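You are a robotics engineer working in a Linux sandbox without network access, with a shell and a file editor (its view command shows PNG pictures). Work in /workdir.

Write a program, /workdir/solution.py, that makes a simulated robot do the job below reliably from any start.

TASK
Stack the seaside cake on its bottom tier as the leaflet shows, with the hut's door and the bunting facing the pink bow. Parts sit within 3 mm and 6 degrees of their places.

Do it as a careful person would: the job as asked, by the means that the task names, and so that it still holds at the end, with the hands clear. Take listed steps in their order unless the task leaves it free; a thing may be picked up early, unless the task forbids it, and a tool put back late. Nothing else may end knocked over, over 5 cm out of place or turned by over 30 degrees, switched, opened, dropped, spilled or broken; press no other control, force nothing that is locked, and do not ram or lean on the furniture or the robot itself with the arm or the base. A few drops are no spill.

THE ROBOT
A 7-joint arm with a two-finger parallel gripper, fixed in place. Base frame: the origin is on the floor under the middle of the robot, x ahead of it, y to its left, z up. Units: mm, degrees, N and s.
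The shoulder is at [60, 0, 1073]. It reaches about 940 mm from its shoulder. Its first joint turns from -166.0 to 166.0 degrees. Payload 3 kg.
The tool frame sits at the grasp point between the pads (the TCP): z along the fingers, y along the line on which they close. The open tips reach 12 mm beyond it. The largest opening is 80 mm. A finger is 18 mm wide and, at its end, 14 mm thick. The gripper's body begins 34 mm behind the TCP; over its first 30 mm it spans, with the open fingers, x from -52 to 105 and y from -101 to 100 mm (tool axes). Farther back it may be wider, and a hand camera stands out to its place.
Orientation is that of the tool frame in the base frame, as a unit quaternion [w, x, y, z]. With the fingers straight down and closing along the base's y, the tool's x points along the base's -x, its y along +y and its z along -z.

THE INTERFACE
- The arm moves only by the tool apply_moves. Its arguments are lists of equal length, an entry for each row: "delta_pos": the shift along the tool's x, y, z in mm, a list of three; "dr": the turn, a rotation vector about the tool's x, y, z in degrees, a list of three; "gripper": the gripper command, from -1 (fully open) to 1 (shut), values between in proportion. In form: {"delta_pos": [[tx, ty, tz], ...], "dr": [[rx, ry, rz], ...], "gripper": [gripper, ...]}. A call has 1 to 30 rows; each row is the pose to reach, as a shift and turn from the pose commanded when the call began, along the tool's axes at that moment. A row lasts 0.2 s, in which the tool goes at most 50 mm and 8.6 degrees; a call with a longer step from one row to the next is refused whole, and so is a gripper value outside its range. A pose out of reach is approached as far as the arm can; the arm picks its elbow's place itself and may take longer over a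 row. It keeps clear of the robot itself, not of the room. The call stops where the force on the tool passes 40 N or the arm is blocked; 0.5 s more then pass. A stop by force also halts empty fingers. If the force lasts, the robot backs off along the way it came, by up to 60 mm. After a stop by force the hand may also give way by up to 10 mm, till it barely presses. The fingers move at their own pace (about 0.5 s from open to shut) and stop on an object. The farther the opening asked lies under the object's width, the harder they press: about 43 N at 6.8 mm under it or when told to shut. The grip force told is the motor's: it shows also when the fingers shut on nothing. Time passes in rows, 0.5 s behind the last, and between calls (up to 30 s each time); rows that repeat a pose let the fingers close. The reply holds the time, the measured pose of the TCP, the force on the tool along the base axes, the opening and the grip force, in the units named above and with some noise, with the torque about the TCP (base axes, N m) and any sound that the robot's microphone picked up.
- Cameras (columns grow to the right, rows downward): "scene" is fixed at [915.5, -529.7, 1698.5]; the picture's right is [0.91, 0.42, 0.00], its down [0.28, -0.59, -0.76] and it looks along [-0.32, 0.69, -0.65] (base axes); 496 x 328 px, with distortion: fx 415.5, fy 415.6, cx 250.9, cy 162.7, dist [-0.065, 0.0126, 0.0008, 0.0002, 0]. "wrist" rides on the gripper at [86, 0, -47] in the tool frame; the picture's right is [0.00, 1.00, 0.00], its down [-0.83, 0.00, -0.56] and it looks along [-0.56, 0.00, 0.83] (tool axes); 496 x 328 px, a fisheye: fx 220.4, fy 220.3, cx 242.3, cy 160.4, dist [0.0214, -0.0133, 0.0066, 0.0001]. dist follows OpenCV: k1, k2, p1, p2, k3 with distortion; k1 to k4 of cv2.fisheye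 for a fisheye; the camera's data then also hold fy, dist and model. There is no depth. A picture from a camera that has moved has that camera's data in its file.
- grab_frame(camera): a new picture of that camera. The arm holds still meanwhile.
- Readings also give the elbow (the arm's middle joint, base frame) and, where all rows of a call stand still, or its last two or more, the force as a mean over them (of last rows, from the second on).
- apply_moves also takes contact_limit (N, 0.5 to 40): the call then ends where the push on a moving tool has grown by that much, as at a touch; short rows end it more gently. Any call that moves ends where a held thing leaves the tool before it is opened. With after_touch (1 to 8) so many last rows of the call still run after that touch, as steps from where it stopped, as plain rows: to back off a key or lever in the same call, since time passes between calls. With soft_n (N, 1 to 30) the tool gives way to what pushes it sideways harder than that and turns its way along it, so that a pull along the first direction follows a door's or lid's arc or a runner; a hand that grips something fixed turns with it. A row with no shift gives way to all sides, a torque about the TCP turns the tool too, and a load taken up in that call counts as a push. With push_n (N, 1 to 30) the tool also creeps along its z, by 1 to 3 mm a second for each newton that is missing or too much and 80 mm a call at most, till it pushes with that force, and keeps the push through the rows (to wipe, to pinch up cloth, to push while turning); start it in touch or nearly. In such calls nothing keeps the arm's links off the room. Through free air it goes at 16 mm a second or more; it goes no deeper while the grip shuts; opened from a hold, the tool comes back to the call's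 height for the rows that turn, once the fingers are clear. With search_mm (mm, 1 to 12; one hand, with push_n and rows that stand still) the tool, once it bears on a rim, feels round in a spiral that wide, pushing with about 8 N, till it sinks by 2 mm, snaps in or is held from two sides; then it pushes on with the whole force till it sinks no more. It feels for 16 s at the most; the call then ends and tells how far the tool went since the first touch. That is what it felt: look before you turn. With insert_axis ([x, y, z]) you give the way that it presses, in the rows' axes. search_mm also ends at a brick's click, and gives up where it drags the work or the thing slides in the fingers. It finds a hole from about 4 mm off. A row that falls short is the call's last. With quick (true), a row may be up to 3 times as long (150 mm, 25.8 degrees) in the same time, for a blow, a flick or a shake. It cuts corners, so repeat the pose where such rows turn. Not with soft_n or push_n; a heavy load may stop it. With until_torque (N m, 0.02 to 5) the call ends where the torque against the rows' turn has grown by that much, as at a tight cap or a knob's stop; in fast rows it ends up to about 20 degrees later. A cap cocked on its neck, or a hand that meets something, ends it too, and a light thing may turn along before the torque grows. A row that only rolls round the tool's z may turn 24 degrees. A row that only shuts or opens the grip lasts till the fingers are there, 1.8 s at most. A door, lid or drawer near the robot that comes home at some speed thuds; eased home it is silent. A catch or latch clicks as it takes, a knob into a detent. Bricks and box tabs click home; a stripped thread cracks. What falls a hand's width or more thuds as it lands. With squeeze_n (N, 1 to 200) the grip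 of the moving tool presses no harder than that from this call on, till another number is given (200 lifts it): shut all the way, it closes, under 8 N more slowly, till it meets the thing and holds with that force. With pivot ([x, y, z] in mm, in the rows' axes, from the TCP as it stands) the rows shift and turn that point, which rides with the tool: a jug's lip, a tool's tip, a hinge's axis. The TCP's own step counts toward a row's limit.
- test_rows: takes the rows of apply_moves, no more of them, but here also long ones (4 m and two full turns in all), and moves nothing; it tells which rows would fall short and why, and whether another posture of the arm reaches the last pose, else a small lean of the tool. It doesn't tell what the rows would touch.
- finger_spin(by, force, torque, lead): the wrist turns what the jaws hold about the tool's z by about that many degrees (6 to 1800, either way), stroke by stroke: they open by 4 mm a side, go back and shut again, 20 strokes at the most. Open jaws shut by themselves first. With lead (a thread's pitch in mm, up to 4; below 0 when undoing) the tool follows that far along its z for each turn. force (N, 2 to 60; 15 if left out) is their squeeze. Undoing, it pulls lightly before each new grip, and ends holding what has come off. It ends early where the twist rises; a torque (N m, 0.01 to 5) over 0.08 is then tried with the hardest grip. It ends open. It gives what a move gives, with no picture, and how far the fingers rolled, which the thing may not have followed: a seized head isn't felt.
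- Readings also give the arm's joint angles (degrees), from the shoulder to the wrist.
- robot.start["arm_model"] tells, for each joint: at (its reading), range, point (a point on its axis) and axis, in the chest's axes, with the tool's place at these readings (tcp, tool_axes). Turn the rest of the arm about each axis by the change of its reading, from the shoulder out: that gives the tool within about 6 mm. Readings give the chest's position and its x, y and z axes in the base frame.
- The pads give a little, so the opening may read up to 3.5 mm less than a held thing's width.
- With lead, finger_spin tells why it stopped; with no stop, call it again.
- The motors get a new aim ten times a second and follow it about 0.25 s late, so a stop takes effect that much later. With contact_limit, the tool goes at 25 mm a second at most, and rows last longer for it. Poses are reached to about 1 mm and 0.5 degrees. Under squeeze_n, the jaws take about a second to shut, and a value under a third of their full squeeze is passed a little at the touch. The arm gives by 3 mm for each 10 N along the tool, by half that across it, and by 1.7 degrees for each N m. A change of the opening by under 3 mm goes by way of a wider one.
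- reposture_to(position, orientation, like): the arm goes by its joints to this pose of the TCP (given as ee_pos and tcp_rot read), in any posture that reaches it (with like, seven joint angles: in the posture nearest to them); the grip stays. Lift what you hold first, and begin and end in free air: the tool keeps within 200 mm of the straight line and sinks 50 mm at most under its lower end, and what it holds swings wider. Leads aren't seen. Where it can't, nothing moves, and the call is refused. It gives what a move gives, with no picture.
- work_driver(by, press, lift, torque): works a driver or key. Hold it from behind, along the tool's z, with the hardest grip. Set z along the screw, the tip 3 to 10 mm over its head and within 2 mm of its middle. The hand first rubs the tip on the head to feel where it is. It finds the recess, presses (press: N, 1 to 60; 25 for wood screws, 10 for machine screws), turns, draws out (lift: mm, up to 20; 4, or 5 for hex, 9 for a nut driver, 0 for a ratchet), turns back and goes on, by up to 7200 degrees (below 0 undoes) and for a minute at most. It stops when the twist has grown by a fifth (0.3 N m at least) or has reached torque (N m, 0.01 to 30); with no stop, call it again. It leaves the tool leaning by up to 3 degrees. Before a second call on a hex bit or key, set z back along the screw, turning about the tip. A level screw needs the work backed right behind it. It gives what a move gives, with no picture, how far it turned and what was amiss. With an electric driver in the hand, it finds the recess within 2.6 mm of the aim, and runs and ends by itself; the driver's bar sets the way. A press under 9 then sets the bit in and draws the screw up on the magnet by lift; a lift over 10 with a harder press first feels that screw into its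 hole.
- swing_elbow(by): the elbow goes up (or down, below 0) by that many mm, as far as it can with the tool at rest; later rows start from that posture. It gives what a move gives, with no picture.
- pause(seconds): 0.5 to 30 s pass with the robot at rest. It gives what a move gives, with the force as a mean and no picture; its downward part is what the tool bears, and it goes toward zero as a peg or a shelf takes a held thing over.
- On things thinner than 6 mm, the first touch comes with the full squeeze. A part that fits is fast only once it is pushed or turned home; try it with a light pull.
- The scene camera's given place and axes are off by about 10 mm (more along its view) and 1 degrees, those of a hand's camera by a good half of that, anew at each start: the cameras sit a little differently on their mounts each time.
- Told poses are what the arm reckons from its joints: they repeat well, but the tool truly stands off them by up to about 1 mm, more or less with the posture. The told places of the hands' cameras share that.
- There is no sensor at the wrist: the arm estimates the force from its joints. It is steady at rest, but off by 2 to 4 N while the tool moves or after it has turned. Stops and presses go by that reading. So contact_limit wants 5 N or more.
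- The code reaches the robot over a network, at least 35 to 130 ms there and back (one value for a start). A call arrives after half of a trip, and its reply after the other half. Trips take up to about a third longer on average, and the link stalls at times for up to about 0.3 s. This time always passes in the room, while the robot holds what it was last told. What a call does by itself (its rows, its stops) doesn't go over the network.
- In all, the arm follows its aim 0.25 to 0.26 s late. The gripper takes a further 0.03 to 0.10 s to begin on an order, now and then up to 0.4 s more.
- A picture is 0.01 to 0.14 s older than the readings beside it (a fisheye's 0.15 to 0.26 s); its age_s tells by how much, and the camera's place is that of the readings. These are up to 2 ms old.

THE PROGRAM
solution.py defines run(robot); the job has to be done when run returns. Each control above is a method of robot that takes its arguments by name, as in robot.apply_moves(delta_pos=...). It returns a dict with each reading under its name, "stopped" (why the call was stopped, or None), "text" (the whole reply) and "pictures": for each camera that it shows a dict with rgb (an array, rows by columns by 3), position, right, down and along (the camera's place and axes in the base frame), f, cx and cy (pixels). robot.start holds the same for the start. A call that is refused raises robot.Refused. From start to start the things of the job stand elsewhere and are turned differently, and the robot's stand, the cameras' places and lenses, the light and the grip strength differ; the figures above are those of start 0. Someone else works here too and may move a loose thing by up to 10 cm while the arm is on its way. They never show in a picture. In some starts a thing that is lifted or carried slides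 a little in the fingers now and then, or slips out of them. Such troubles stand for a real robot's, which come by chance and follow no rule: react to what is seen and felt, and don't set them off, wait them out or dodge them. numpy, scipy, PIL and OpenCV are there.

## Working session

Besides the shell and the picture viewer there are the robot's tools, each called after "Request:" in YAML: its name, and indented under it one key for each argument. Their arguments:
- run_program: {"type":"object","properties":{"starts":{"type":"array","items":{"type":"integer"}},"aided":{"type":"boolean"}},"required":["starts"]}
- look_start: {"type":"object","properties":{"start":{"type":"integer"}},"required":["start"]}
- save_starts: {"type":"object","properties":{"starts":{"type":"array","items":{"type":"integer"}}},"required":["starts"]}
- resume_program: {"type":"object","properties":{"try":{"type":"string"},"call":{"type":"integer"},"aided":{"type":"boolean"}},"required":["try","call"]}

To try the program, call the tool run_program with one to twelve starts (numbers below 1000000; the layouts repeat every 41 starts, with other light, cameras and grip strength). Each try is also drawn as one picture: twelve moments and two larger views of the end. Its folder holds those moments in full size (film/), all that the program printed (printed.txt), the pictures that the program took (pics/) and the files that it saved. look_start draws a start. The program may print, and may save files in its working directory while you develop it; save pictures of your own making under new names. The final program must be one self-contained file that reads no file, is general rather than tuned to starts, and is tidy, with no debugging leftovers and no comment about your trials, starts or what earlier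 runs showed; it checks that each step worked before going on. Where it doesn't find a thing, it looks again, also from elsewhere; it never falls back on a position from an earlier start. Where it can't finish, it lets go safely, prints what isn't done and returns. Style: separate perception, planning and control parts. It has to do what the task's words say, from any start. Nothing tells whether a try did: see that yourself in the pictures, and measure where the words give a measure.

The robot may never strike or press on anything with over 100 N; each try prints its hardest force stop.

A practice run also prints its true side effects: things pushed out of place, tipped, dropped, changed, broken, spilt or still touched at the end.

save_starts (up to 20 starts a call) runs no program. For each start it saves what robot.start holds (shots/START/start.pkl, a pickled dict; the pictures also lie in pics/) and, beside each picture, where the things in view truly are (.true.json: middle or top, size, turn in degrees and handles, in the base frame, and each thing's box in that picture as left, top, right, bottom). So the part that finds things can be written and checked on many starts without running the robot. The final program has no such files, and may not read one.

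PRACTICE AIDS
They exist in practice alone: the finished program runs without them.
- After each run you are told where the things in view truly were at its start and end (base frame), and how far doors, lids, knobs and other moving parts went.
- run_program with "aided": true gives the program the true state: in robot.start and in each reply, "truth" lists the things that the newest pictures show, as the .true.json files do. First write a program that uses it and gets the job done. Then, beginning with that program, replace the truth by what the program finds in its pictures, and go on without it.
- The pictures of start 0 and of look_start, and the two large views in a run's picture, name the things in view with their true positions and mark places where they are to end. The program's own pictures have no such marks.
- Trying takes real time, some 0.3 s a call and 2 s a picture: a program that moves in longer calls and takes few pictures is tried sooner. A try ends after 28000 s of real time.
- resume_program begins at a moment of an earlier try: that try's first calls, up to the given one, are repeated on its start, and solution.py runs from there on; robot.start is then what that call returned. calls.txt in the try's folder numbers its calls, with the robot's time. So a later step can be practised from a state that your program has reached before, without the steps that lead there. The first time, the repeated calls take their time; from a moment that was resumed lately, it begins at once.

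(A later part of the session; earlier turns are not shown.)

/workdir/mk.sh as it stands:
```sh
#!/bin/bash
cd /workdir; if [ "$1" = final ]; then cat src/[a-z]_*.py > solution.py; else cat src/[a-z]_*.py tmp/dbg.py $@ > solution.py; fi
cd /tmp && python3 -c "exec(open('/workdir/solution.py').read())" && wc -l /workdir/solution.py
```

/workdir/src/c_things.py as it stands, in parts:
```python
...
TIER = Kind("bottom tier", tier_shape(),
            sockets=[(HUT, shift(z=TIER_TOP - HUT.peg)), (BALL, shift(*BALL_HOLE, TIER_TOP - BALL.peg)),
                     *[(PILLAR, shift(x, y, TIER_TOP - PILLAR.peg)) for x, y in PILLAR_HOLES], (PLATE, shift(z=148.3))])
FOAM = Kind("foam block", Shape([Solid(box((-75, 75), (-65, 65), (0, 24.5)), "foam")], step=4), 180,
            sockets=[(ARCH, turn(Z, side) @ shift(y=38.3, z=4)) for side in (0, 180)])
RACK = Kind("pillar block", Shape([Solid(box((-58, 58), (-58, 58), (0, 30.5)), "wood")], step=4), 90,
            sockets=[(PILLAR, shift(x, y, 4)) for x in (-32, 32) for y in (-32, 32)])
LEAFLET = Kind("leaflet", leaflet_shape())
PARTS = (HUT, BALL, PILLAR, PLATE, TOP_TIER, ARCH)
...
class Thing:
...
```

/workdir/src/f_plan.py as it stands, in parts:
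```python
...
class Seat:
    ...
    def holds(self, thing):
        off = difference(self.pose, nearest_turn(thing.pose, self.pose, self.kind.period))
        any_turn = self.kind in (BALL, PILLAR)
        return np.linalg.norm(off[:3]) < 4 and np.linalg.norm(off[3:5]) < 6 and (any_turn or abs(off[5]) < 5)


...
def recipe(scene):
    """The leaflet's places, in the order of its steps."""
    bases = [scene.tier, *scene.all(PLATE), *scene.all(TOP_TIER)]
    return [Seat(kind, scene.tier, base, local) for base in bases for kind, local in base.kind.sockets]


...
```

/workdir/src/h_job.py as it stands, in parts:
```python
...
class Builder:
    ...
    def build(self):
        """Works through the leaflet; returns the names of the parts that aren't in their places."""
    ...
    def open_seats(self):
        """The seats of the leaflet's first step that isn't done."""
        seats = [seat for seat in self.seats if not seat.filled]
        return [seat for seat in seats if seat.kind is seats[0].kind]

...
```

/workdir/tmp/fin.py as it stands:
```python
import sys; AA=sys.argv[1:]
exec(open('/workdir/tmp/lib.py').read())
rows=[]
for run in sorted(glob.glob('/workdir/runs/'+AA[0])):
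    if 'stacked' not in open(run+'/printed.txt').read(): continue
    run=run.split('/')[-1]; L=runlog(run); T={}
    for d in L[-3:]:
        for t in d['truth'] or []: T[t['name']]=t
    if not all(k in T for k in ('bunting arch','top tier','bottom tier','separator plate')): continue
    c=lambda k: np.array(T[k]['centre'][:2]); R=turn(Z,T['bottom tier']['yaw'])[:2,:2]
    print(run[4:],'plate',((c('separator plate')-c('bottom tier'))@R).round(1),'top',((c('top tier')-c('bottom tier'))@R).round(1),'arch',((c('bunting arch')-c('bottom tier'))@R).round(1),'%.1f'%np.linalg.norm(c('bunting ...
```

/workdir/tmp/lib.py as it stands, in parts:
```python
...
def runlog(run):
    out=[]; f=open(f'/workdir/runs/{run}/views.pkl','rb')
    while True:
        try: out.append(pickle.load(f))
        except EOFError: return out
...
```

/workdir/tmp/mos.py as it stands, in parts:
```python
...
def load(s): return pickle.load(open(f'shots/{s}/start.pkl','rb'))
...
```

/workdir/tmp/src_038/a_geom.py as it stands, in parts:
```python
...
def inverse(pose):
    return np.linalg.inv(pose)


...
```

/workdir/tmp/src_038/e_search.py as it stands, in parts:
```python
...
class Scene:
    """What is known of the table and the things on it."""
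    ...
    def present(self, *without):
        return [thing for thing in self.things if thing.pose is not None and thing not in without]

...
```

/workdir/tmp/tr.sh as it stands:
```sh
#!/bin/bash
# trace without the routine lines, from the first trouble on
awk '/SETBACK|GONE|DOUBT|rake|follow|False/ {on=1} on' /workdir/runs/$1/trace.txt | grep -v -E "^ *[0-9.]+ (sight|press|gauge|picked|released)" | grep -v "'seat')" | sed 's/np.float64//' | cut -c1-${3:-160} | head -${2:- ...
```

Request:
run_program:
  starts: [320,340,301,314,315,317,341,342,343,344,345,346]
  aided: true

```text
start 320: the program ran to its end; ended at 599 s after 397 calls; force stops 0; side effects: none; picture: runs/039_start320/film.png
truly, at the start (base frame, mm): bottom tier middle [542.0, 378.0, 780.0], turned -35.0 degrees; cake pillar middle [273.0, 453.0, 801.0], turned -45.0 degrees; cake pillar middle [318.0, 407.0, 801.0], turned -45.0 degrees; cake pillar middle [318.0, 498.0, 801.0], turned -45.0 degrees; cake pillar middle [363.0, 453.0, 801.0], turned -45.0 degrees; separator plate middle [419.0, 582.0, 763.0], turned 145.0 degrees; top tier middle [804.0, 414.0, 796.0], turned -148.0 degrees; beach hut middle [506.0, 148.0, 775.0], turned 6.0 degrees; beach ball middle [376.0, 318.0, 762.0], turned 55.0 degrees; bunting arch middle [694.0, 149.0, 799.0], turned -45.0 degrees
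truly, at the end (base frame, mm): bottom tier middle [543.0, 377.0, 780.0], turned -34.0 degrees; cake pillar middle [596.0, 387.0, 839.0], turned -19.0 degrees; cake pillar middle [491.0, 367.0, 839.0], turned -31.0 degrees; cake pillar middle [554.0, 324.0, 839.0], turned -34.0 degrees; separator plate middle [544.0, 378.0, 911.0], turned -34.0 degrees; top tier middle [544.0, 378.0, 957.0], turned -34.0 degrees; beach hut middle [544.0, 377.0, 839.0], turned -34.0 degrees; beach ball middle [600.0, 338.0, 824.0], turned 55.0 degrees; bunting arch middle [543.0, 377.0, 998.0], turned -34.0 degrees
The cake is stacked.

start 340: the program ran to its end; ended at 645 s after 401 calls; force stops 0; side effects: none; picture: runs/039_start340/film.png
truly, at the start (base frame, mm): bottom tier middle [374.0, 551.0, 780.0], turned -45.0 degrees; cake pillar middle [96.0, 629.0, 801.0], turned -45.0 degrees; cake pillar middle [141.0, 584.0, 801.0], turned -45.0 degrees; cake pillar middle [141.0, 675.0, 801.0], turned -45.0 degrees; cake pillar middle [187.0, 629.0, 801.0], turned -45.0 degrees; separator plate middle [208.0, 815.0, 763.0], turned -145.0 degrees; top tier middle [604.0, 490.0, 796.0], turned -14.0 degrees; beach hut middle [336.0, 377.0, 775.0], turned 160.0 degrees; beach ball middle [628.0, 272.0, 762.0], turned 147.0 degrees; bunting arch middle [517.0, 326.0, 799.0], turned -45.0 degrees
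truly, at the end (base frame, mm): bottom tier middle [374.0, 551.0, 780.0], turned -45.0 degrees; cake pillar middle [428.0, 551.0, 839.0], turned 43.0 degrees; cake pillar middle [374.0, 605.0, 839.0], turned -46.0 degrees; cake pillar middle [375.0, 498.0, 839.0], turned -46.0 degrees; cake pillar middle [321.0, 551.0, 839.0], turned -47.0 degrees; separator plate middle [375.0, 552.0, 911.0], turned 45.0 degrees; top tier middle [375.0, 552.0, 957.0], turned -45.0 degrees; beach hut middle [374.0, 551.0, 839.0], turned -45.0 degrees; beach ball middle [423.0, 503.0, 824.0], turned 136.0 degrees; bunting arch middle [375.0, 552.0, 998.0], turned -45.0 degrees
The cake is stacked.

start 301: the program ran to its end; ended at 666 s after 428 calls; force stops 0; side effects: none; picture: runs/039_start301/film.png
truly, at the start (base frame, mm): bottom tier middle [194.0, 609.0, 780.0], turned -101.0 degrees; cake pillar middle [-77.0, 463.0, 801.0], turned 0.0 degrees; cake pillar middle [-13.0, 463.0, 801.0], turned 0.0 degrees; cake pillar middle [-77.0, 527.0, 801.0], turned 0.0 degrees; cake pillar middle [-13.0, 527.0, 801.0], turned 0.0 degrees; separator plate middle [-84.0, 662.0, 763.0], turned 115.0 degrees; top tier middle [403.0, 759.0, 796.0], turned 15.0 degrees; beach hut middle [469.0, 399.0, 775.0], turned 152.0 degrees; beach ball middle [635.0, 556.0, 753.0], turned -77.0 degrees; bunting arch middle [435.0, 546.0, 799.0], turned 0.0 degrees
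truly, at the end (base frame, mm): bottom tier middle [194.0, 609.0, 780.0], turned -101.0 degrees; cake pillar middle [164.0, 654.0, 839.0], turned -85.0 degrees; cake pillar middle [149.0, 579.0, 839.0], turned -109.0 degrees; cake pillar middle [224.0, 564.0, 839.0], turned -108.0 degrees; separator plate middle [194.0, 609.0, 911.0], turned 79.0 degrees; top tier middle [193.0, 609.0, 957.0], turned -101.0 degrees; beach hut middle [194.0, 609.0, 839.0], turned -101.0 degrees; beach ball middle [181.0, 542.0, 824.0], turned -160.0 degrees; bunting arch middle [192.0, 609.0, 998.0], turned -101.0 degrees
Setback: the cake pillar slipped out of the fingers.
The cake is stacked.

start 314: the program ran to its end; ended at 723 s after 463 calls; force stops 0; side effects: none; picture: runs/039_start314/film.png
truly, at the start (base frame, mm): bottom tier middle [207.0, 587.0, 780.0], turned 94.0 degrees; cake pillar middle [-27.0, 413.0, 801.0], turned 0.0 degrees; cake pillar middle [37.0, 413.0, 801.0], turned 0.0 degrees; cake pillar middle [-27.0, 477.0, 801.0], turned 0.0 degrees; cake pillar middle [37.0, 477.0, 801.0], turned 0.0 degrees; separator plate middle [-40.0, 611.0, 763.0], turned 116.0 degrees; top tier middle [529.0, 648.0, 796.0], turned -176.0 degrees; beach hut middle [239.0, 388.0, 775.0], turned 5.0 degrees; beach ball middle [433.0, 576.0, 762.0], turned -168.0 degrees; bunting arch middle [485.0, 496.0, 799.0], turned 0.0 degrees
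truly, at the end (base frame, mm): bottom tier middle [207.0, 587.0, 780.0], turned 95.0 degrees; cake pillar middle [166.0, 622.0, 839.0], turned 87.0 degrees; cake pillar middle [172.0, 546.0, 839.0], turned 88.0 degrees; cake pillar middle [248.0, 552.0, 839.0], turned 95.0 degrees; separator plate middle [207.0, 587.0, 911.0], turned -175.0 degrees; top tier middle [207.0, 588.0, 957.0], turned 95.0 degrees; beach hut middle [207.0, 587.0, 839.0], turned 95.0 degrees; beach ball middle [201.0, 656.0, 824.0], turned -131.0 degrees; bunting arch middle [207.0, 588.0, 998.0], turned 95.0 degrees
Setback: the beach ball slipped out of the fingers.
The cake is stacked.

start 315: the program ran to its end; ended at 598 s after 386 calls; force stops 0; side effects: none; picture: runs/039_start315/film.png
truly, at the start (base frame, mm): bottom tier middle [220.0, 685.0, 780.0], turned 174.0 degrees; cake pillar middle [-27.0, 513.0, 801.0], turned 0.0 degrees; cake pillar middle [37.0, 513.0, 801.0], turned 0.0 degrees; cake pillar middle [-27.0, 577.0, 801.0], turned 0.0 degrees; cake pillar middle [37.0, 577.0, 801.0], turned 0.0 degrees; separator plate middle [-4.0, 754.0, 763.0], turned 2.0 degrees; top tier middle [514.0, 754.0, 796.0], turned 158.0 degrees; beach hut middle [628.0, 658.0, 775.0], turned 26.0 degrees; beach ball middle [531.0, 452.0, 762.0], turned 0.0 degrees; bunting arch middle [485.0, 596.0, 799.0], turned 0.0 degrees
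truly, at the end (base frame, mm): bottom tier middle [220.0, 685.0, 780.0], turned 174.0 degrees; cake pillar middle [186.0, 726.0, 839.0], turned -177.0 degrees; cake pillar middle [178.0, 651.0, 839.0], turned -112.0 degrees; cake pillar middle [254.0, 643.0, 839.0], turned -127.0 degrees; separator plate middle [220.0, 685.0, 911.0], turned 174.0 degrees; top tier middle [220.0, 686.0, 957.0], turned 175.0 degrees; beach hut middle [220.0, 685.0, 839.0], turned 174.0 degrees; beach ball middle [151.0, 692.0, 824.0], turned 84.0 degrees; bunting arch middle [221.0, 687.0, 998.0], turned 175.0 degrees
The cake is stacked.

start 317: the program ran to its end; ended at 665 s after 416 calls; force stops 0; side effects: none; picture: runs/039_start317/film.png
truly, at the start (base frame, mm): bottom tier middle [191.0, 539.0, 780.0], turned -28.0 degrees; cake pillar middle [-77.0, 463.0, 801.0], turned 0.0 degrees; cake pillar middle [-13.0, 463.0, 801.0], turned 0.0 degrees; cake pillar middle [-77.0, 527.0, 801.0], turned 0.0 degrees; cake pillar middle [-13.0, 527.0, 801.0], turned 0.0 degrees; separator plate middle [-190.0, 642.0, 763.0], turned -86.0 degrees; top tier middle [331.0, 782.0, 796.0], turned -51.0 degrees; beach hut middle [571.0, 554.0, 757.0], turned -47.0 degrees; beach ball middle [590.0, 474.0, 750.0], turned 89.0 degrees; bunting arch middle [435.0, 546.0, 799.0], turned 0.0 degrees
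truly, at the end (base frame, mm): bottom tier middle [191.0, 538.0, 780.0], turned -28.0 degrees; cake pillar middle [243.0, 555.0, 839.0], turned -27.0 degrees; cake pillar middle [207.0, 487.0, 839.0], turned -25.0 degrees; cake pillar middle [140.0, 523.0, 839.0], turned -31.0 degrees; separator plate middle [191.0, 539.0, 911.0], turned -118.0 degrees; top tier middle [191.0, 539.0, 957.0], turned 152.0 degrees; beach hut middle [191.0, 539.0, 839.0], turned -28.0 degrees; beach ball middle [253.0, 506.0, 824.0], turned 152.0 degrees; bunting arch middle [191.0, 539.0, 997.0], turned -28.0 degrees
The cake is stacked.

start 341: the program ran to its end; ended at 627 s after 395 calls; force stops 0; side effects: none; picture: runs/039_start341/film.png
truly, at the start (base frame, mm): bottom tier middle [271.0, 627.0, 780.0], turned -8.0 degrees; cake pillar middle [23.0, 463.0, 801.0], turned 0.0 degrees; cake pillar middle [87.0, 463.0, 801.0], turned 0.0 degrees; cake pillar middle [23.0, 527.0, 801.0], turned 0.0 degrees; cake pillar middle [87.0, 527.0, 801.0], turned 0.0 degrees; separator plate middle [28.0, 683.0, 763.0], turned 6.0 degrees; top tier middle [616.0, 656.0, 796.0], turned 118.0 degrees; beach hut middle [685.0, 504.0, 775.0], turned -33.0 degrees; beach ball middle [327.0, 455.0, 762.0], turned 29.0 degrees; bunting arch middle [535.0, 546.0, 799.0], turned 0.0 degrees
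truly, at the end (base frame, mm): bottom tier middle [271.0, 627.0, 780.0], turned -9.0 degrees; cake pillar middle [239.0, 670.0, 839.0], turned 0.0 degrees; cake pillar middle [227.0, 595.0, 839.0], turned -1.0 degrees; cake pillar middle [303.0, 584.0, 839.0], turned -7.0 degrees; separator plate middle [271.0, 627.0, 911.0], turned 81.0 degrees; top tier middle [270.0, 628.0, 957.0], turned -9.0 degrees; beach hut middle [271.0, 627.0, 839.0], turned -9.0 degrees; beach ball middle [340.0, 617.0, 824.0], turned -69.0 degrees; bunting arch middle [270.0, 628.0, 997.0], turned -9.0 degrees
The cake is stacked.

start 342: the program ran to its end; ended at 721 s after 446 calls; force stops 0; side effects: none; picture: runs/039_start342/film.png
truly, at the start (base frame, mm): bottom tier middle [194.0, 609.0, 780.0], turned -101.0 degrees; cake pillar middle [-77.0, 463.0, 801.0], turned 0.0 degrees; cake pillar middle [-13.0, 463.0, 801.0], turned 0.0 degrees; cake pillar middle [-77.0, 527.0, 801.0], turned 0.0 degrees; cake pillar middle [-13.0, 527.0, 801.0], turned 0.0 degrees; separator plate middle [-84.0, 662.0, 763.0], turned 115.0 degrees; top tier middle [403.0, 759.0, 796.0], turned 15.0 degrees; beach hut middle [469.0, 399.0, 775.0], turned 152.0 degrees; beach ball middle [635.0, 556.0, 753.0], turned -77.0 degrees; bunting arch middle [435.0, 546.0, 799.0], turned 0.0 degrees
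truly, at the end (base frame, mm): bottom tier middle [194.0, 609.0, 780.0], turned -101.0 degrees; cake pillar middle [238.0, 640.0, 839.0], turned -93.0 degrees; cake pillar middle [149.0, 579.0, 839.0], turned -103.0 degrees; cake pillar middle [224.0, 565.0, 839.0], turned -100.0 degrees; separator plate middle [194.0, 610.0, 911.0], turned 79.0 degrees; top tier middle [194.0, 609.0, 957.0], turned -101.0 degrees; beach hut middle [194.0, 610.0, 839.0], turned -101.0 degrees; beach ball middle [181.0, 542.0, 824.0], turned -160.0 degrees; bunting arch middle [194.0, 609.0, 998.0], turned -101.0 degrees
Setback: the beach ball has shifted in the fingers.
Setback: the beach ball had to be put back.
The cake is stacked.

start 343: the program ran to its end; ended at 623 s after 396 calls; force stops 0; side effects: none; picture: runs/039_start343/film.png
truly, at the start (base frame, mm): bottom tier middle [514.0, 364.0, 780.0], turned -31.0 degrees; cake pillar middle [237.0, 488.0, 801.0], turned -45.0 degrees; cake pillar middle [283.0, 443.0, 801.0], turned -45.0 degrees; cake pillar middle [283.0, 533.0, 801.0], turned -45.0 degrees; cake pillar middle [328.0, 488.0, 801.0], turned -45.0 degrees; separator plate middle [405.0, 623.0, 763.0], turned -17.0 degrees; top tier middle [796.0, 232.0, 796.0], turned 152.0 degrees; beach hut middle [539.0, 137.0, 775.0], turned 138.0 degrees; beach ball middle [747.0, 501.0, 762.0], turned 109.0 degrees; bunting arch middle [658.0, 185.0, 799.0], turned -45.0 degrees
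truly, at the end (base frame, mm): bottom tier middle [514.0, 364.0, 780.0], turned -31.0 degrees; cake pillar middle [566.0, 377.0, 839.0], turned -106.0 degrees; cake pillar middle [462.0, 351.0, 839.0], turned -123.0 degrees; cake pillar middle [527.0, 312.0, 839.0], turned -114.0 degrees; separator plate middle [514.0, 364.0, 911.0], turned 59.0 degrees; top tier middle [513.0, 364.0, 957.0], turned 149.0 degrees; beach hut middle [514.0, 364.0, 839.0], turned -31.0 degrees; beach ball middle [573.0, 329.0, 824.0], turned 179.0 degrees; bunting arch middle [514.0, 365.0, 998.0], turned -31.0 degrees
The cake is stacked.

start 344: the program ran to its end; ended at 580 s after 395 calls; force stops 0; side effects: none; picture: runs/039_start344/film.png
truly, at the start (base frame, mm): bottom tier middle [458.0, 324.0, 780.0], turned 44.0 degrees; cake pillar middle [202.0, 453.0, 801.0], turned -45.0 degrees; cake pillar middle [247.0, 407.0, 801.0], turned -45.0 degrees; cake pillar middle [247.0, 498.0, 801.0], turned -45.0 degrees; cake pillar middle [293.0, 453.0, 801.0], turned -45.0 degrees; separator plate middle [355.0, 567.0, 763.0], turned -40.0 degrees; top tier middle [733.0, 284.0, 796.0], turned -149.0 degrees; beach hut middle [690.0, 6.0, 775.0], turned -37.0 degrees; beach ball middle [516.0, 178.0, 762.0], turned 82.0 degrees; bunting arch middle [623.0, 149.0, 799.0], turned -45.0 degrees
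truly, at the end (base frame, mm): bottom tier middle [457.0, 323.0, 780.0], turned 44.0 degrees; cake pillar middle [458.0, 377.0, 839.0], turned -45.0 degrees; cake pillar middle [403.0, 324.0, 839.0], turned -47.0 degrees; cake pillar middle [456.0, 270.0, 839.0], turned -43.0 degrees; separator plate middle [457.0, 324.0, 911.0], turned 44.0 degrees; top tier middle [458.0, 324.0, 957.0], turned 44.0 degrees; beach hut middle [457.0, 324.0, 839.0], turned 44.0 degrees; bunting arch middle [459.0, 323.0, 998.0], turned 44.0 degrees
The cake is stacked.

start 345: the program ran to its end; ended at 555 s after 384 calls; force stops 0; side effects: none; picture: runs/039_start345/film.png
truly, at the start (base frame, mm): bottom tier middle [528.0, 313.0, 780.0], turned -38.0 degrees; cake pillar middle [273.0, 382.0, 801.0], turned -45.0 degrees; cake pillar middle [318.0, 337.0, 801.0], turned -45.0 degrees; cake pillar middle [318.0, 427.0, 801.0], turned -45.0 degrees; cake pillar middle [363.0, 382.0, 801.0], turned -45.0 degrees; separator plate middle [383.0, 557.0, 763.0], turned 100.0 degrees; top tier middle [733.0, 217.0, 796.0], turned -126.0 degrees; beach hut middle [617.0, -24.0, 775.0], turned 80.0 degrees; beach ball middle [492.0, 106.0, 762.0], turned 127.0 degrees; bunting arch middle [694.0, 79.0, 799.0], turned -45.0 degrees
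truly, at the end (base frame, mm): bottom tier middle [528.0, 312.0, 780.0], turned -38.0 degrees; cake pillar middle [522.0, 366.0, 839.0], turned -46.0 degrees; cake pillar middle [475.0, 306.0, 839.0], turned -31.0 degrees; cake pillar middle [534.0, 259.0, 839.0], turned -15.0 degrees; separator plate middle [529.0, 313.0, 911.0], turned 52.0 degrees; top tier middle [529.0, 312.0, 957.0], turned -39.0 degrees; beach hut middle [529.0, 312.0, 839.0], turned -38.0 degrees; beach ball middle [582.0, 270.0, 824.0], turned 53.0 degrees; bunting arch middle [529.0, 312.0, 997.0], turned -39.0 degrees
The cake is stacked.

start 346: the program ran to its end; ended at 610 s after 393 calls; force stops 0; side effects: none; picture: runs/039_start346/film.png
truly, at the start (base frame, mm): bottom tier middle [618.0, 359.0, 780.0], turned 148.0 degrees; cake pillar middle [308.0, 488.0, 801.0], turned -45.0 degrees; cake pillar middle [354.0, 443.0, 801.0], turned -45.0 degrees; cake pillar middle [354.0, 533.0, 801.0], turned -45.0 degrees; cake pillar middle [399.0, 488.0, 801.0], turned -45.0 degrees; separator plate middle [369.0, 684.0, 763.0], turned 119.0 degrees; top tier middle [860.0, 289.0, 796.0], turned 142.0 degrees; beach hut middle [494.0, 222.0, 775.0], turned 178.0 degrees; beach ball middle [778.0, 205.0, 762.0], turned 29.0 degrees; bunting arch middle [729.0, 185.0, 799.0], turned -45.0 degrees
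truly, at the end (base frame, mm): bottom tier middle [618.0, 359.0, 780.0], turned 148.0 degrees; cake pillar middle [670.0, 371.0, 839.0], turned -139.0 degrees; cake pillar middle [565.0, 347.0, 839.0], turned 145.0 degrees; cake pillar middle [630.0, 306.0, 839.0], turned -164.0 degrees; separator plate middle [618.0, 359.0, 911.0], turned -122.0 degrees; top tier middle [618.0, 359.0, 957.0], turned -31.0 degrees; beach hut middle [618.0, 359.0, 839.0], turned 148.0 degrees; beach ball middle [559.0, 396.0, 824.0], turned 88.0 degrees; bunting arch middle [618.0, 359.0, 997.0], turned 148.0 degrees
The cake is stacked.
```

```bash
cd /workdir; grep -h -c SETBACK runs/039*/trace.txt | tr '\n' ' '; tmp/tr.sh 038_start340 8; grep -n "4[23][0-9]\.[0-9]" runs/038_start340/calls.txt | head -12 | cut -c1-120; OMP_NUM_THREADS=1 python3 tmp/fin.py '039*'; cat tmp/drop2.py; ls tmp/*.py | tr '\n' ' '
```

```text
1 1 0 0 0 0 0 2 0 0 0 0  143.1 locate beach ball [14, 15] True p[628.8 273.1 741.9] y56.8 t0.0 0.80 ERR [0.8 1.1 2.3] y-0 t0 2.3s
 199.0 locate cake pillar [20, 21] True p[142.  585.2 745.2] y-43.4 t0.1 0.66 ERR [0.9 1.3 2. ] y2 t0 0.8s
 248.6 locate cake pillar [26, 27] True p[ 96.8 630.4 745.4] y-45.7 t0.1 0.63 ERR [0.7 1.4 2.2] y-1 t0 0.7s
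 303.1 locate cake pillar [32, 33] True p[187.3 630.5 745.4] y-45.1 t0.1 0.68 ERR [0.3 1.5 2.2] y-0 t0 0.7s
 353.7 locate cake pillar [38, 39] True p[142.2 675.9 745.3] y-44.6 t0.1 0.63 ERR [1.1 0.9 2.1] y0 t0 1.9s
 409.9 locate separator plate [44, 45] True p[208.9 815.4 741.9] y147.7 t0.1 0.70 ERR [0.9 0.4 2.4] y0 t0 5.0s
 425.8 SETBACK the separator plate isn't where it was v 46
 454.9 locate separator plate [49, 50] True p[178.6 882.  741.9] y72.0 t0.1 0.71 ERR [0.6 1.  2.4] y0 t0 1.4s
259:259 420.4 s apply_moves
260:260 422.1 s reposture_to
261:261 425.0 s apply_moves
262:262 425.8 s apply_moves
263:263 425.9 s grab_frame
264:264 427.4 s apply_moves
265:265 434.3 s apply_moves
266:266 436.9 s reposture_to
267:267 437.7 s apply_moves
268:268 437.8 s grab_frame
start301 plate [0. 0.] top [ 0.2 -1. ] arch [ 0.4 -2. ] 2.0 on top 1.0 tilt 1 yaw 0.0
start314 plate [0. 0.] top [ 1.  -0.1] arch [ 1.  -0.1] 1.0 on top 0.0 tilt 1 yaw 0.0
start315 plate [0. 0.] top [ 0.1 -1. ] arch [-0.8 -2.1] 2.2 on top 1.4 tilt 1 yaw 1.0
start317 plate [-0.5  0.9] top [-0.5  0.9] arch [-0.5  0.9] 1.0 on top 0.0 tilt 0 yaw 0.0
start320 plate [0.3 1.4] top [0.3 1.4] arch [0. 0.] 0.0 on top 1.4 tilt 1 yaw 0.0
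start340 plate [-0.   1.4] top [-0.   1.4] arch [-0.   1.4] 1.4 on top 0.0 tilt 1 yaw 0.0
start341 plate [0. 0.] top [-1.1  0.8] arch [-1.1  0.8] 1.4 on top 0.0 tilt 0 yaw 0.0
start342 plate [-1.  -0.2] top [0. 0.] arch [0. 0.] 0.0 on top 0.0 tilt 1 yaw 0.0
start343 plate [0. 0.] top [-0.9 -0.5] arch [-0.5  0.9] 1.0 on top 1.4 tilt 1 yaw 0.0
start344 plate [0.7 0.7] top [1.4 0. ] arch [ 1.4 -1.4] 2.0 on top 1.4 tilt 1 yaw 0.0
start345 plate [0.2 1.4] top [0.8 0.6] arch [0.8 0.6] 1.0 on top 0.0 tilt 0 yaw -1.0
start346 plate [0. 0.] top [0. 0.] arch [0. 0.] 0.0 on top 0.0 tilt 0 yaw 0.0
# ---- practice only: lets the arch fall once in mid-carry
RNG = np.random.default_rng(int(time.time())); DROPPED = set(); DROP = [False]
KINDS_TO_DROP = (ARCH,)
_travel = Pilot.travel
def _tr(self, target):
    DROP[0] = bool(self.held and self.held.kind in KINDS_TO_DROP and self.held.kind not in DROPPED)
    if DROP[0]: DROPPED.add(self.held.kind)
    return _travel(self, target)
Pilot.travel = _tr
_fol = Arm.follow
def _fo(self, poses, **k):
    if not DROP[0]: return _fol(self, poses, **k)
    DROP[0] = False; n = int(RNG.integers(2, min(len(poses), 9) + 1))
    if n > 6: _fol(self, poses[:n - 4]); poses = poses[n - 4:]; n = 4
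    chunk = (list(poses) + [poses[-1]] * 3)[:n + 2]
    rows = np.array([difference(self.aim, p) for p in chunk]); g = 1 - 2 * min(80, self.opening + 14) / 80
    self.reading = self.robot.apply_moves(delta_pos=rows[:, :3].tolist(), dr=rows[:, 3:].tolist(), gripper=[1.0] * (n - 1) + [g] * 3)
    self.aim = self.pose; say('DROP', B[0].pilot.held.kind.name, self.pose[:3, 3].round(), self.reading.get('heard')); self.set_jaws(0)
    return False
Arm.follow = _fo
_fm = Pilot.find_missing
def _fm2(self, views=(), needed=PARTS):
    try: return _fm(self, views, needed)
    except Setback:
        say('TRUTH', [(t['name'], t['centre'], t['yaw'], t['tilt']) for t in self.arm.truth if t['name'] in [x.kind.name for x in self.scene.things if x.pose is None]]); raise
Pilot.find_missing = _fm2
tmp/base3.py tmp/cal0.py tmp/cam.py tmp/dbg.py tmp/dev.py tmp/drop.py tmp/drop2.py tmp/e1.py tmp/e2.py tmp/e3.py tmp/e4.py tmp/e5.py tmp/e6.py tmp/ed.py tmp/ex2.py tmp/ex3.py tmp/exp_hand.py tmp/explore_base.py tmp/far.py tmp/fin.py tmp/hand.py tmp/hold.py tmp/judge.py tmp/k1.py tmp/kin.py tmp/leaf.py tmp/lib.py tmp/meas.py tmp/mkarch.py tmp/mock.py tmp/models.py tmp/mos.py tmp/moved.py tmp/mv.py tmp/probe.py tmp/rnd.py tmp/rnd2.py tmp/rnd3.py tmp/sheet.py tmp/slips.py tmp/st.py tmp/t1.py tmp/t10.py tmp/t2.py tmp/t3.py tmp/t4.py tmp/t5.py tmp/t6.py tmp/t7.py tmp/t8.py tmp/t9.py tmp/t_ik.py tmp/tab.py tmp/v1.py tmp/v10.py tmp/v11.py tmp/v12.py tmp/v13.py tmp/v14.py tmp/v15.py tmp/v16.py tmp/v17.py tmp/v18.py tmp/v19.py tmp/v2.py tmp/v20.py tmp/v21.py tmp/v22.py tmp/v23.py tmp/v24.py tmp/v3.py tmp/v4.py tmp/v5.py tmp/v6.py tmp/v7.py tmp/v8.py tmp/v9.py tmp/why.py tmp/x10.py tmp/x4.py tmp/x5.py tmp/x6.py tmp/x7.py tmp/x8.py tmp/x9.py tmp/x_base.py tmp/z.py 
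```

```bash
cd /workdir; cat tmp/hold.py | head -40; grep -l "resume\|RESUME" tmp/*.py; cat tmp/drop.py | head -30; cat tmp/moved.py | head -20
```

```text
# ---- practice only: how well the tip grips hold a lying arch
def run(robot):
    b = Builder(robot); p, arm, P = b.pilot, b.arm, b.planner
    p.survey(); b.seats = recipe(b.scene); sc = b.scene; th = sc.all(ARCH)[0]
    p.inspect(th, []); g = P.grasps(th, sc.relief(th))[0]; b.pick(th, g)
    spots = free_spots(sc, th, p.shoulder); spots = [s for s in spots if sc.beyond_table(s[None])[0] < -130]; s = spots[0]; az = p.azimuth(s)
    for a in (0, 180):
        for t in (-50, 50):
            pose = shift(*s) @ turn(Z, az + a) @ turn(X, t) @ shift(z=-60); pose = shift(z=sc.table + 12 - carry(pose, ARCH.shape.corners)[:, 2].min()) @ pose
            tool = pose @ inverse(p.in_hand)
            if np.isfinite(P.rate(tool[None], sc.relief(th), 20)[0]): best = tool
    p.travel(shift(z=30) @ best); p.slide(best, 6); arm.set_jaws(40); p.held = None; p.slide(shift(z=60) @ arm.aim, 10); arm.set_jaws(80)
    th.pose = None; p.find_missing([p.snap()])
    trials = [(lean, w, lift, sq) for lean in (42, 60) for w in (72.8, 4.8) for lift in (1, 0) for sq in (20, 7)] * 2
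    np.random.default_rng(int(time.time())).shuffle(trials)
    for lean, w, lift, sq in trials:
      try:
        arm.set_jaws(80); p.find_missing(); p.inspect(th, [])
        gs = [g for g in P.grasps(th, sc.relief(th)) if g.width == w and abs(angle_between(g.pose[:3, 2], -Z) - lean) < 1]
        if not gs: print('none', lean, w); continue
        g = gs[0]; T = th.pose @ g.pose
        p.travel(T @ shift(z=-70)); arm.set_jaws(jaw_room(w)); v = [p.snap()]; th.pose = sc.fitted(th, v, (1, 1, 0.3, 0.3, 0.3, 0.5)); T = th.pose @ g.pose
        p.slide(T, 5, 1, contact_limit=8); z0 = arm.pose[2, 3]; met = arm.press(8, 6); went = z0 - arm.pose[2, 3]
        p.slide(shift(z=lift) @ arm.aim, 1); low = arm.aim; arm.SQUEEZE = sq; arm.set_jaws(0); w0 = arm.opening; t0 = arm.reading['t']
        arm.slide(shift(z=20) @ low, 8); held = 0
        for k in range(6):
            arm.follow([shift(z=20 + 25 * (i % 2)) @ low for i in range(24)])
            if arm.opening < w0 - 3 or arm.stopped: break
            held += 1
        arm.picture(); tr = [t for t in arm.truth if t['name'] == ARCH.name]
        print('lean', lean, 'w', w, 'lift', lift, 'sq', sq, 'went %.1f' % went, met, 'w0', w0, arm.opening, 'held', held, tr and tr[0]['tilt'])
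        if held == 6: arm.slide(shift(z=1.5) @ low, 5); arm.set_jaws(jaw_room(w))
        arm.SQUEEZE = 20; arm.slide(arm.aim @ shift(z=-60), 10)
      except Setback as e: print(e); arm.slide(shift(z=40) @ arm.aim, 8)
# ---- practice only: lets parts fall in mid-carry
RNG = np.random.default_rng(int(time.time())); DROPPED = set(); DROP = [False]
KINDS_TO_DROP = PARTS
_travel = Pilot.travel
def _tr(self, target):
    DROP[0] = bool(self.held and self.held.kind in KINDS_TO_DROP and self.held not in DROPPED)
    if DROP[0]: DROPPED.add(self.held)
    return _travel(self, target)
Pilot.travel = _tr
_fol = Arm.follow
def _fo(self, poses, **k):
    if not DROP[0]: return _fol(self, poses, **k)
    DROP[0] = False; n = int(RNG.integers(1, len(poses) + 1))
    if n > 6: _fol(self, poses[:n - 4]); poses = poses[n - 4:]; n = 4
    chunk = (list(poses) + [poses[-1]] * 3)[:n + 2]
    rows = np.array([difference(self.aim, p) for p in chunk]); g = 1 - 2 * min(80, self.opening + 14) / 80
    self.reading = self.robot.apply_moves(delta_pos=rows[:, :3].tolist(), dr=rows[:, 3:].tolist(), gripper=[1.0] * (n - 1) + [g] * 3)
    self.aim = self.pose; say('DROP', B[0].pilot.held.kind.name, self.pose[:3, 3].round(), self.reading.get('heard')); self.set_jaws(0)
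    return False
Arm.follow = _fo
_fm = Pilot.find_missing
def _fm2(self, views=(), needed=PARTS):
    try: return _fm(self, views, needed)
    except Setback:
        say('TRUTH', [(t['name'], t['centre'], t['yaw'], t['tilt']) for t in self.arm.truth if t['name'] in [x.kind.name for x in self.scene.things if x.pose is None]]); raise
Pilot.find_missing = _fm2
def run(robot):
    b = Builder(robot); b.PATIENCE = 2; b.ROUNDS = 70
    while True:
        un = b.build(); say('UNDONE', un); seats = b.open_seats()
import glob,re,numpy as np,os
seen=set()
for d in sorted(glob.glob('runs/0*')):
    f=d+'/trace.txt'
    if not os.path.exists(f) or d[5:8]=='023': continue
    L=open(f).read().splitlines(); st=d.split('start')[1]; last={}; picked=set()
    for l in L:
        m=re.search(r'picked (.*) v ',l)
        if m: picked.add(m.group(1))
        m=re.search(r'locate (.*?) \[.*True p\[([^\]]*)\] y\S+ t(\S+)',l)
        if m and m.group(1) not in picked and 'pillar' not in m.group(1):
            k=m.group(1); p=np.array(m.group(2).split(),float); t=float(m.group(3))
            if ((k in last and np.linalg.norm(p-last[k])>12) or (k not in last and t>30)) and (st,k) not in seen:
                seen.add((st,k)); print(d[5:],k,'t=%s'%l.split()[0],'moved %.0f'%np.linalg.norm(p-last[k]) if k in last else 'first sight','tilt',t)
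            last[k]=p
```

```bash
cd /workdir; cat > tmp/mkres.py <<'EOF'
# usage: mkres.py RUN VIEW  -> tmp/res.py (practice shim that restores what the program knew at that view)
import sys; AA=sys.argv[1:]; sys.argv=sys.argv[:1]
exec(open('/workdir/tmp/lib.py').read())
import base64
d=runlog(AA[0])[int(AA[1])]; n=int(AA[0].split('start')[1])%41
st=pickle.load(open(f'/workdir/shots/{n}/start.pkl','rb'))
tl=lambda a: None if a is None else np.asarray(a).tolist()
D=dict(corr=tl(d['corr']),cast=tl(d['cast']),table=float(d['scene']['table']),outline=tl(d['scene']['outline']),things=[(k,tl(p)) for k,p in d['scene']['things']],held=d['held'],model=json.loads(json.dumps(st['arm_model'],default=tl)))
open('/workdir/tmp/res.py','w').write('''# ---- practice only: resume
D = %r
def run(robot):
    robot.start.setdefault('arm_model', D['model'])
    if 'wrist' not in robot.start.get('pictures', {}): robot.start['pictures'] = robot.grab_frame(camera='wrist')['pictures']
    b = Builder(robot); p = b.pilot; K = {k.name: k for k in (TIER, FOAM, RACK, LEAFLET, *PARTS)}
    p.optics.correction, p.optics.cast = np.array(D['corr']), np.array(D['cast'])
    sc = p.scene = Scene(np.array(D['things'][0][1]), ConvexHull(np.array(D['outline']))); sc.table = D['table']
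    sc.things += [Thing(K[k], None if T is None else np.array(T)) for k, T in D['things'][1:]]
    b.seats = recipe(sc); b.arm.asked_opening = b.arm.opening
    if D['held']: p.held = sc.things[D['held']]; p.in_hand = inverse(b.arm.pose) @ p.held.pose; b.arm.asked_opening = 0
    for s in b.seats:
        s.filled = next((t for t in sc.present(p.held) if t.kind is s.kind and s.holds(t)), None)
        if s.filled: b.pressed_home.add(s.filled)
    if p.held: b.places = [b.open_seats()]
    HOOK(b)
    print('undone', b.build())
def HOOK(b): pass
''' % D)
import re
for l in open(f'/workdir/runs/{AA[0]}/calls.txt'):
    if 'grab_frame' in l and abs(float(l.split()[1])-d['t'])<1.5: print(l.strip())
EOF
OMP_NUM_THREADS=1 python3 tmp/mkres.py 038_start340 46; ./mk.sh tmp/res.py
```

```text
263 425.9 s grab_frame
2087 /workdir/solution.py
```

Request:
resume_program:
  try: "038_start340"
  call: 263
  aided: true

```text
start 340: the program ran to its end; ended at 637 s after 145 calls; force stops 0; side effects: none; picture: runs/040_start340/film.png
truly, at the start (base frame, mm): bottom tier middle [374.0, 551.0, 780.0], turned -45.0 degrees; cake pillar middle [96.0, 629.0, 801.0], turned -45.0 degrees; cake pillar middle [141.0, 584.0, 801.0], turned -45.0 degrees; cake pillar middle [141.0, 675.0, 801.0], turned -45.0 degrees; cake pillar middle [187.0, 629.0, 801.0], turned -45.0 degrees; separator plate middle [208.0, 815.0, 763.0], turned -145.0 degrees; top tier middle [604.0, 490.0, 796.0], turned -14.0 degrees; beach hut middle [336.0, 377.0, 775.0], turned 160.0 degrees; beach ball middle [628.0, 272.0, 762.0], turned 147.0 degrees; bunting arch middle [517.0, 326.0, 799.0], turned -45.0 degrees
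truly, at the end (base frame, mm): bottom tier middle [374.0, 551.0, 780.0], turned -45.0 degrees; cake pillar middle [428.0, 552.0, 839.0], turned -44.0 degrees; cake pillar middle [374.0, 606.0, 839.0], turned -46.0 degrees; cake pillar middle [374.0, 498.0, 839.0], turned -46.0 degrees; cake pillar middle [320.0, 552.0, 839.0], turned -45.0 degrees; separator plate middle [374.0, 552.0, 911.0], turned 135.0 degrees; top tier middle [374.0, 552.0, 957.0], turned -45.0 degrees; beach hut middle [374.0, 552.0, 839.0], turned -45.0 degrees; beach ball middle [423.0, 503.0, 824.0], turned 90.0 degrees; bunting arch middle [373.0, 551.0, 998.0], turned -45.0 degrees
undone []
```

```bash
cd /workdir; ./mk.sh
```

```text
2069 /workdir/solution.py
```

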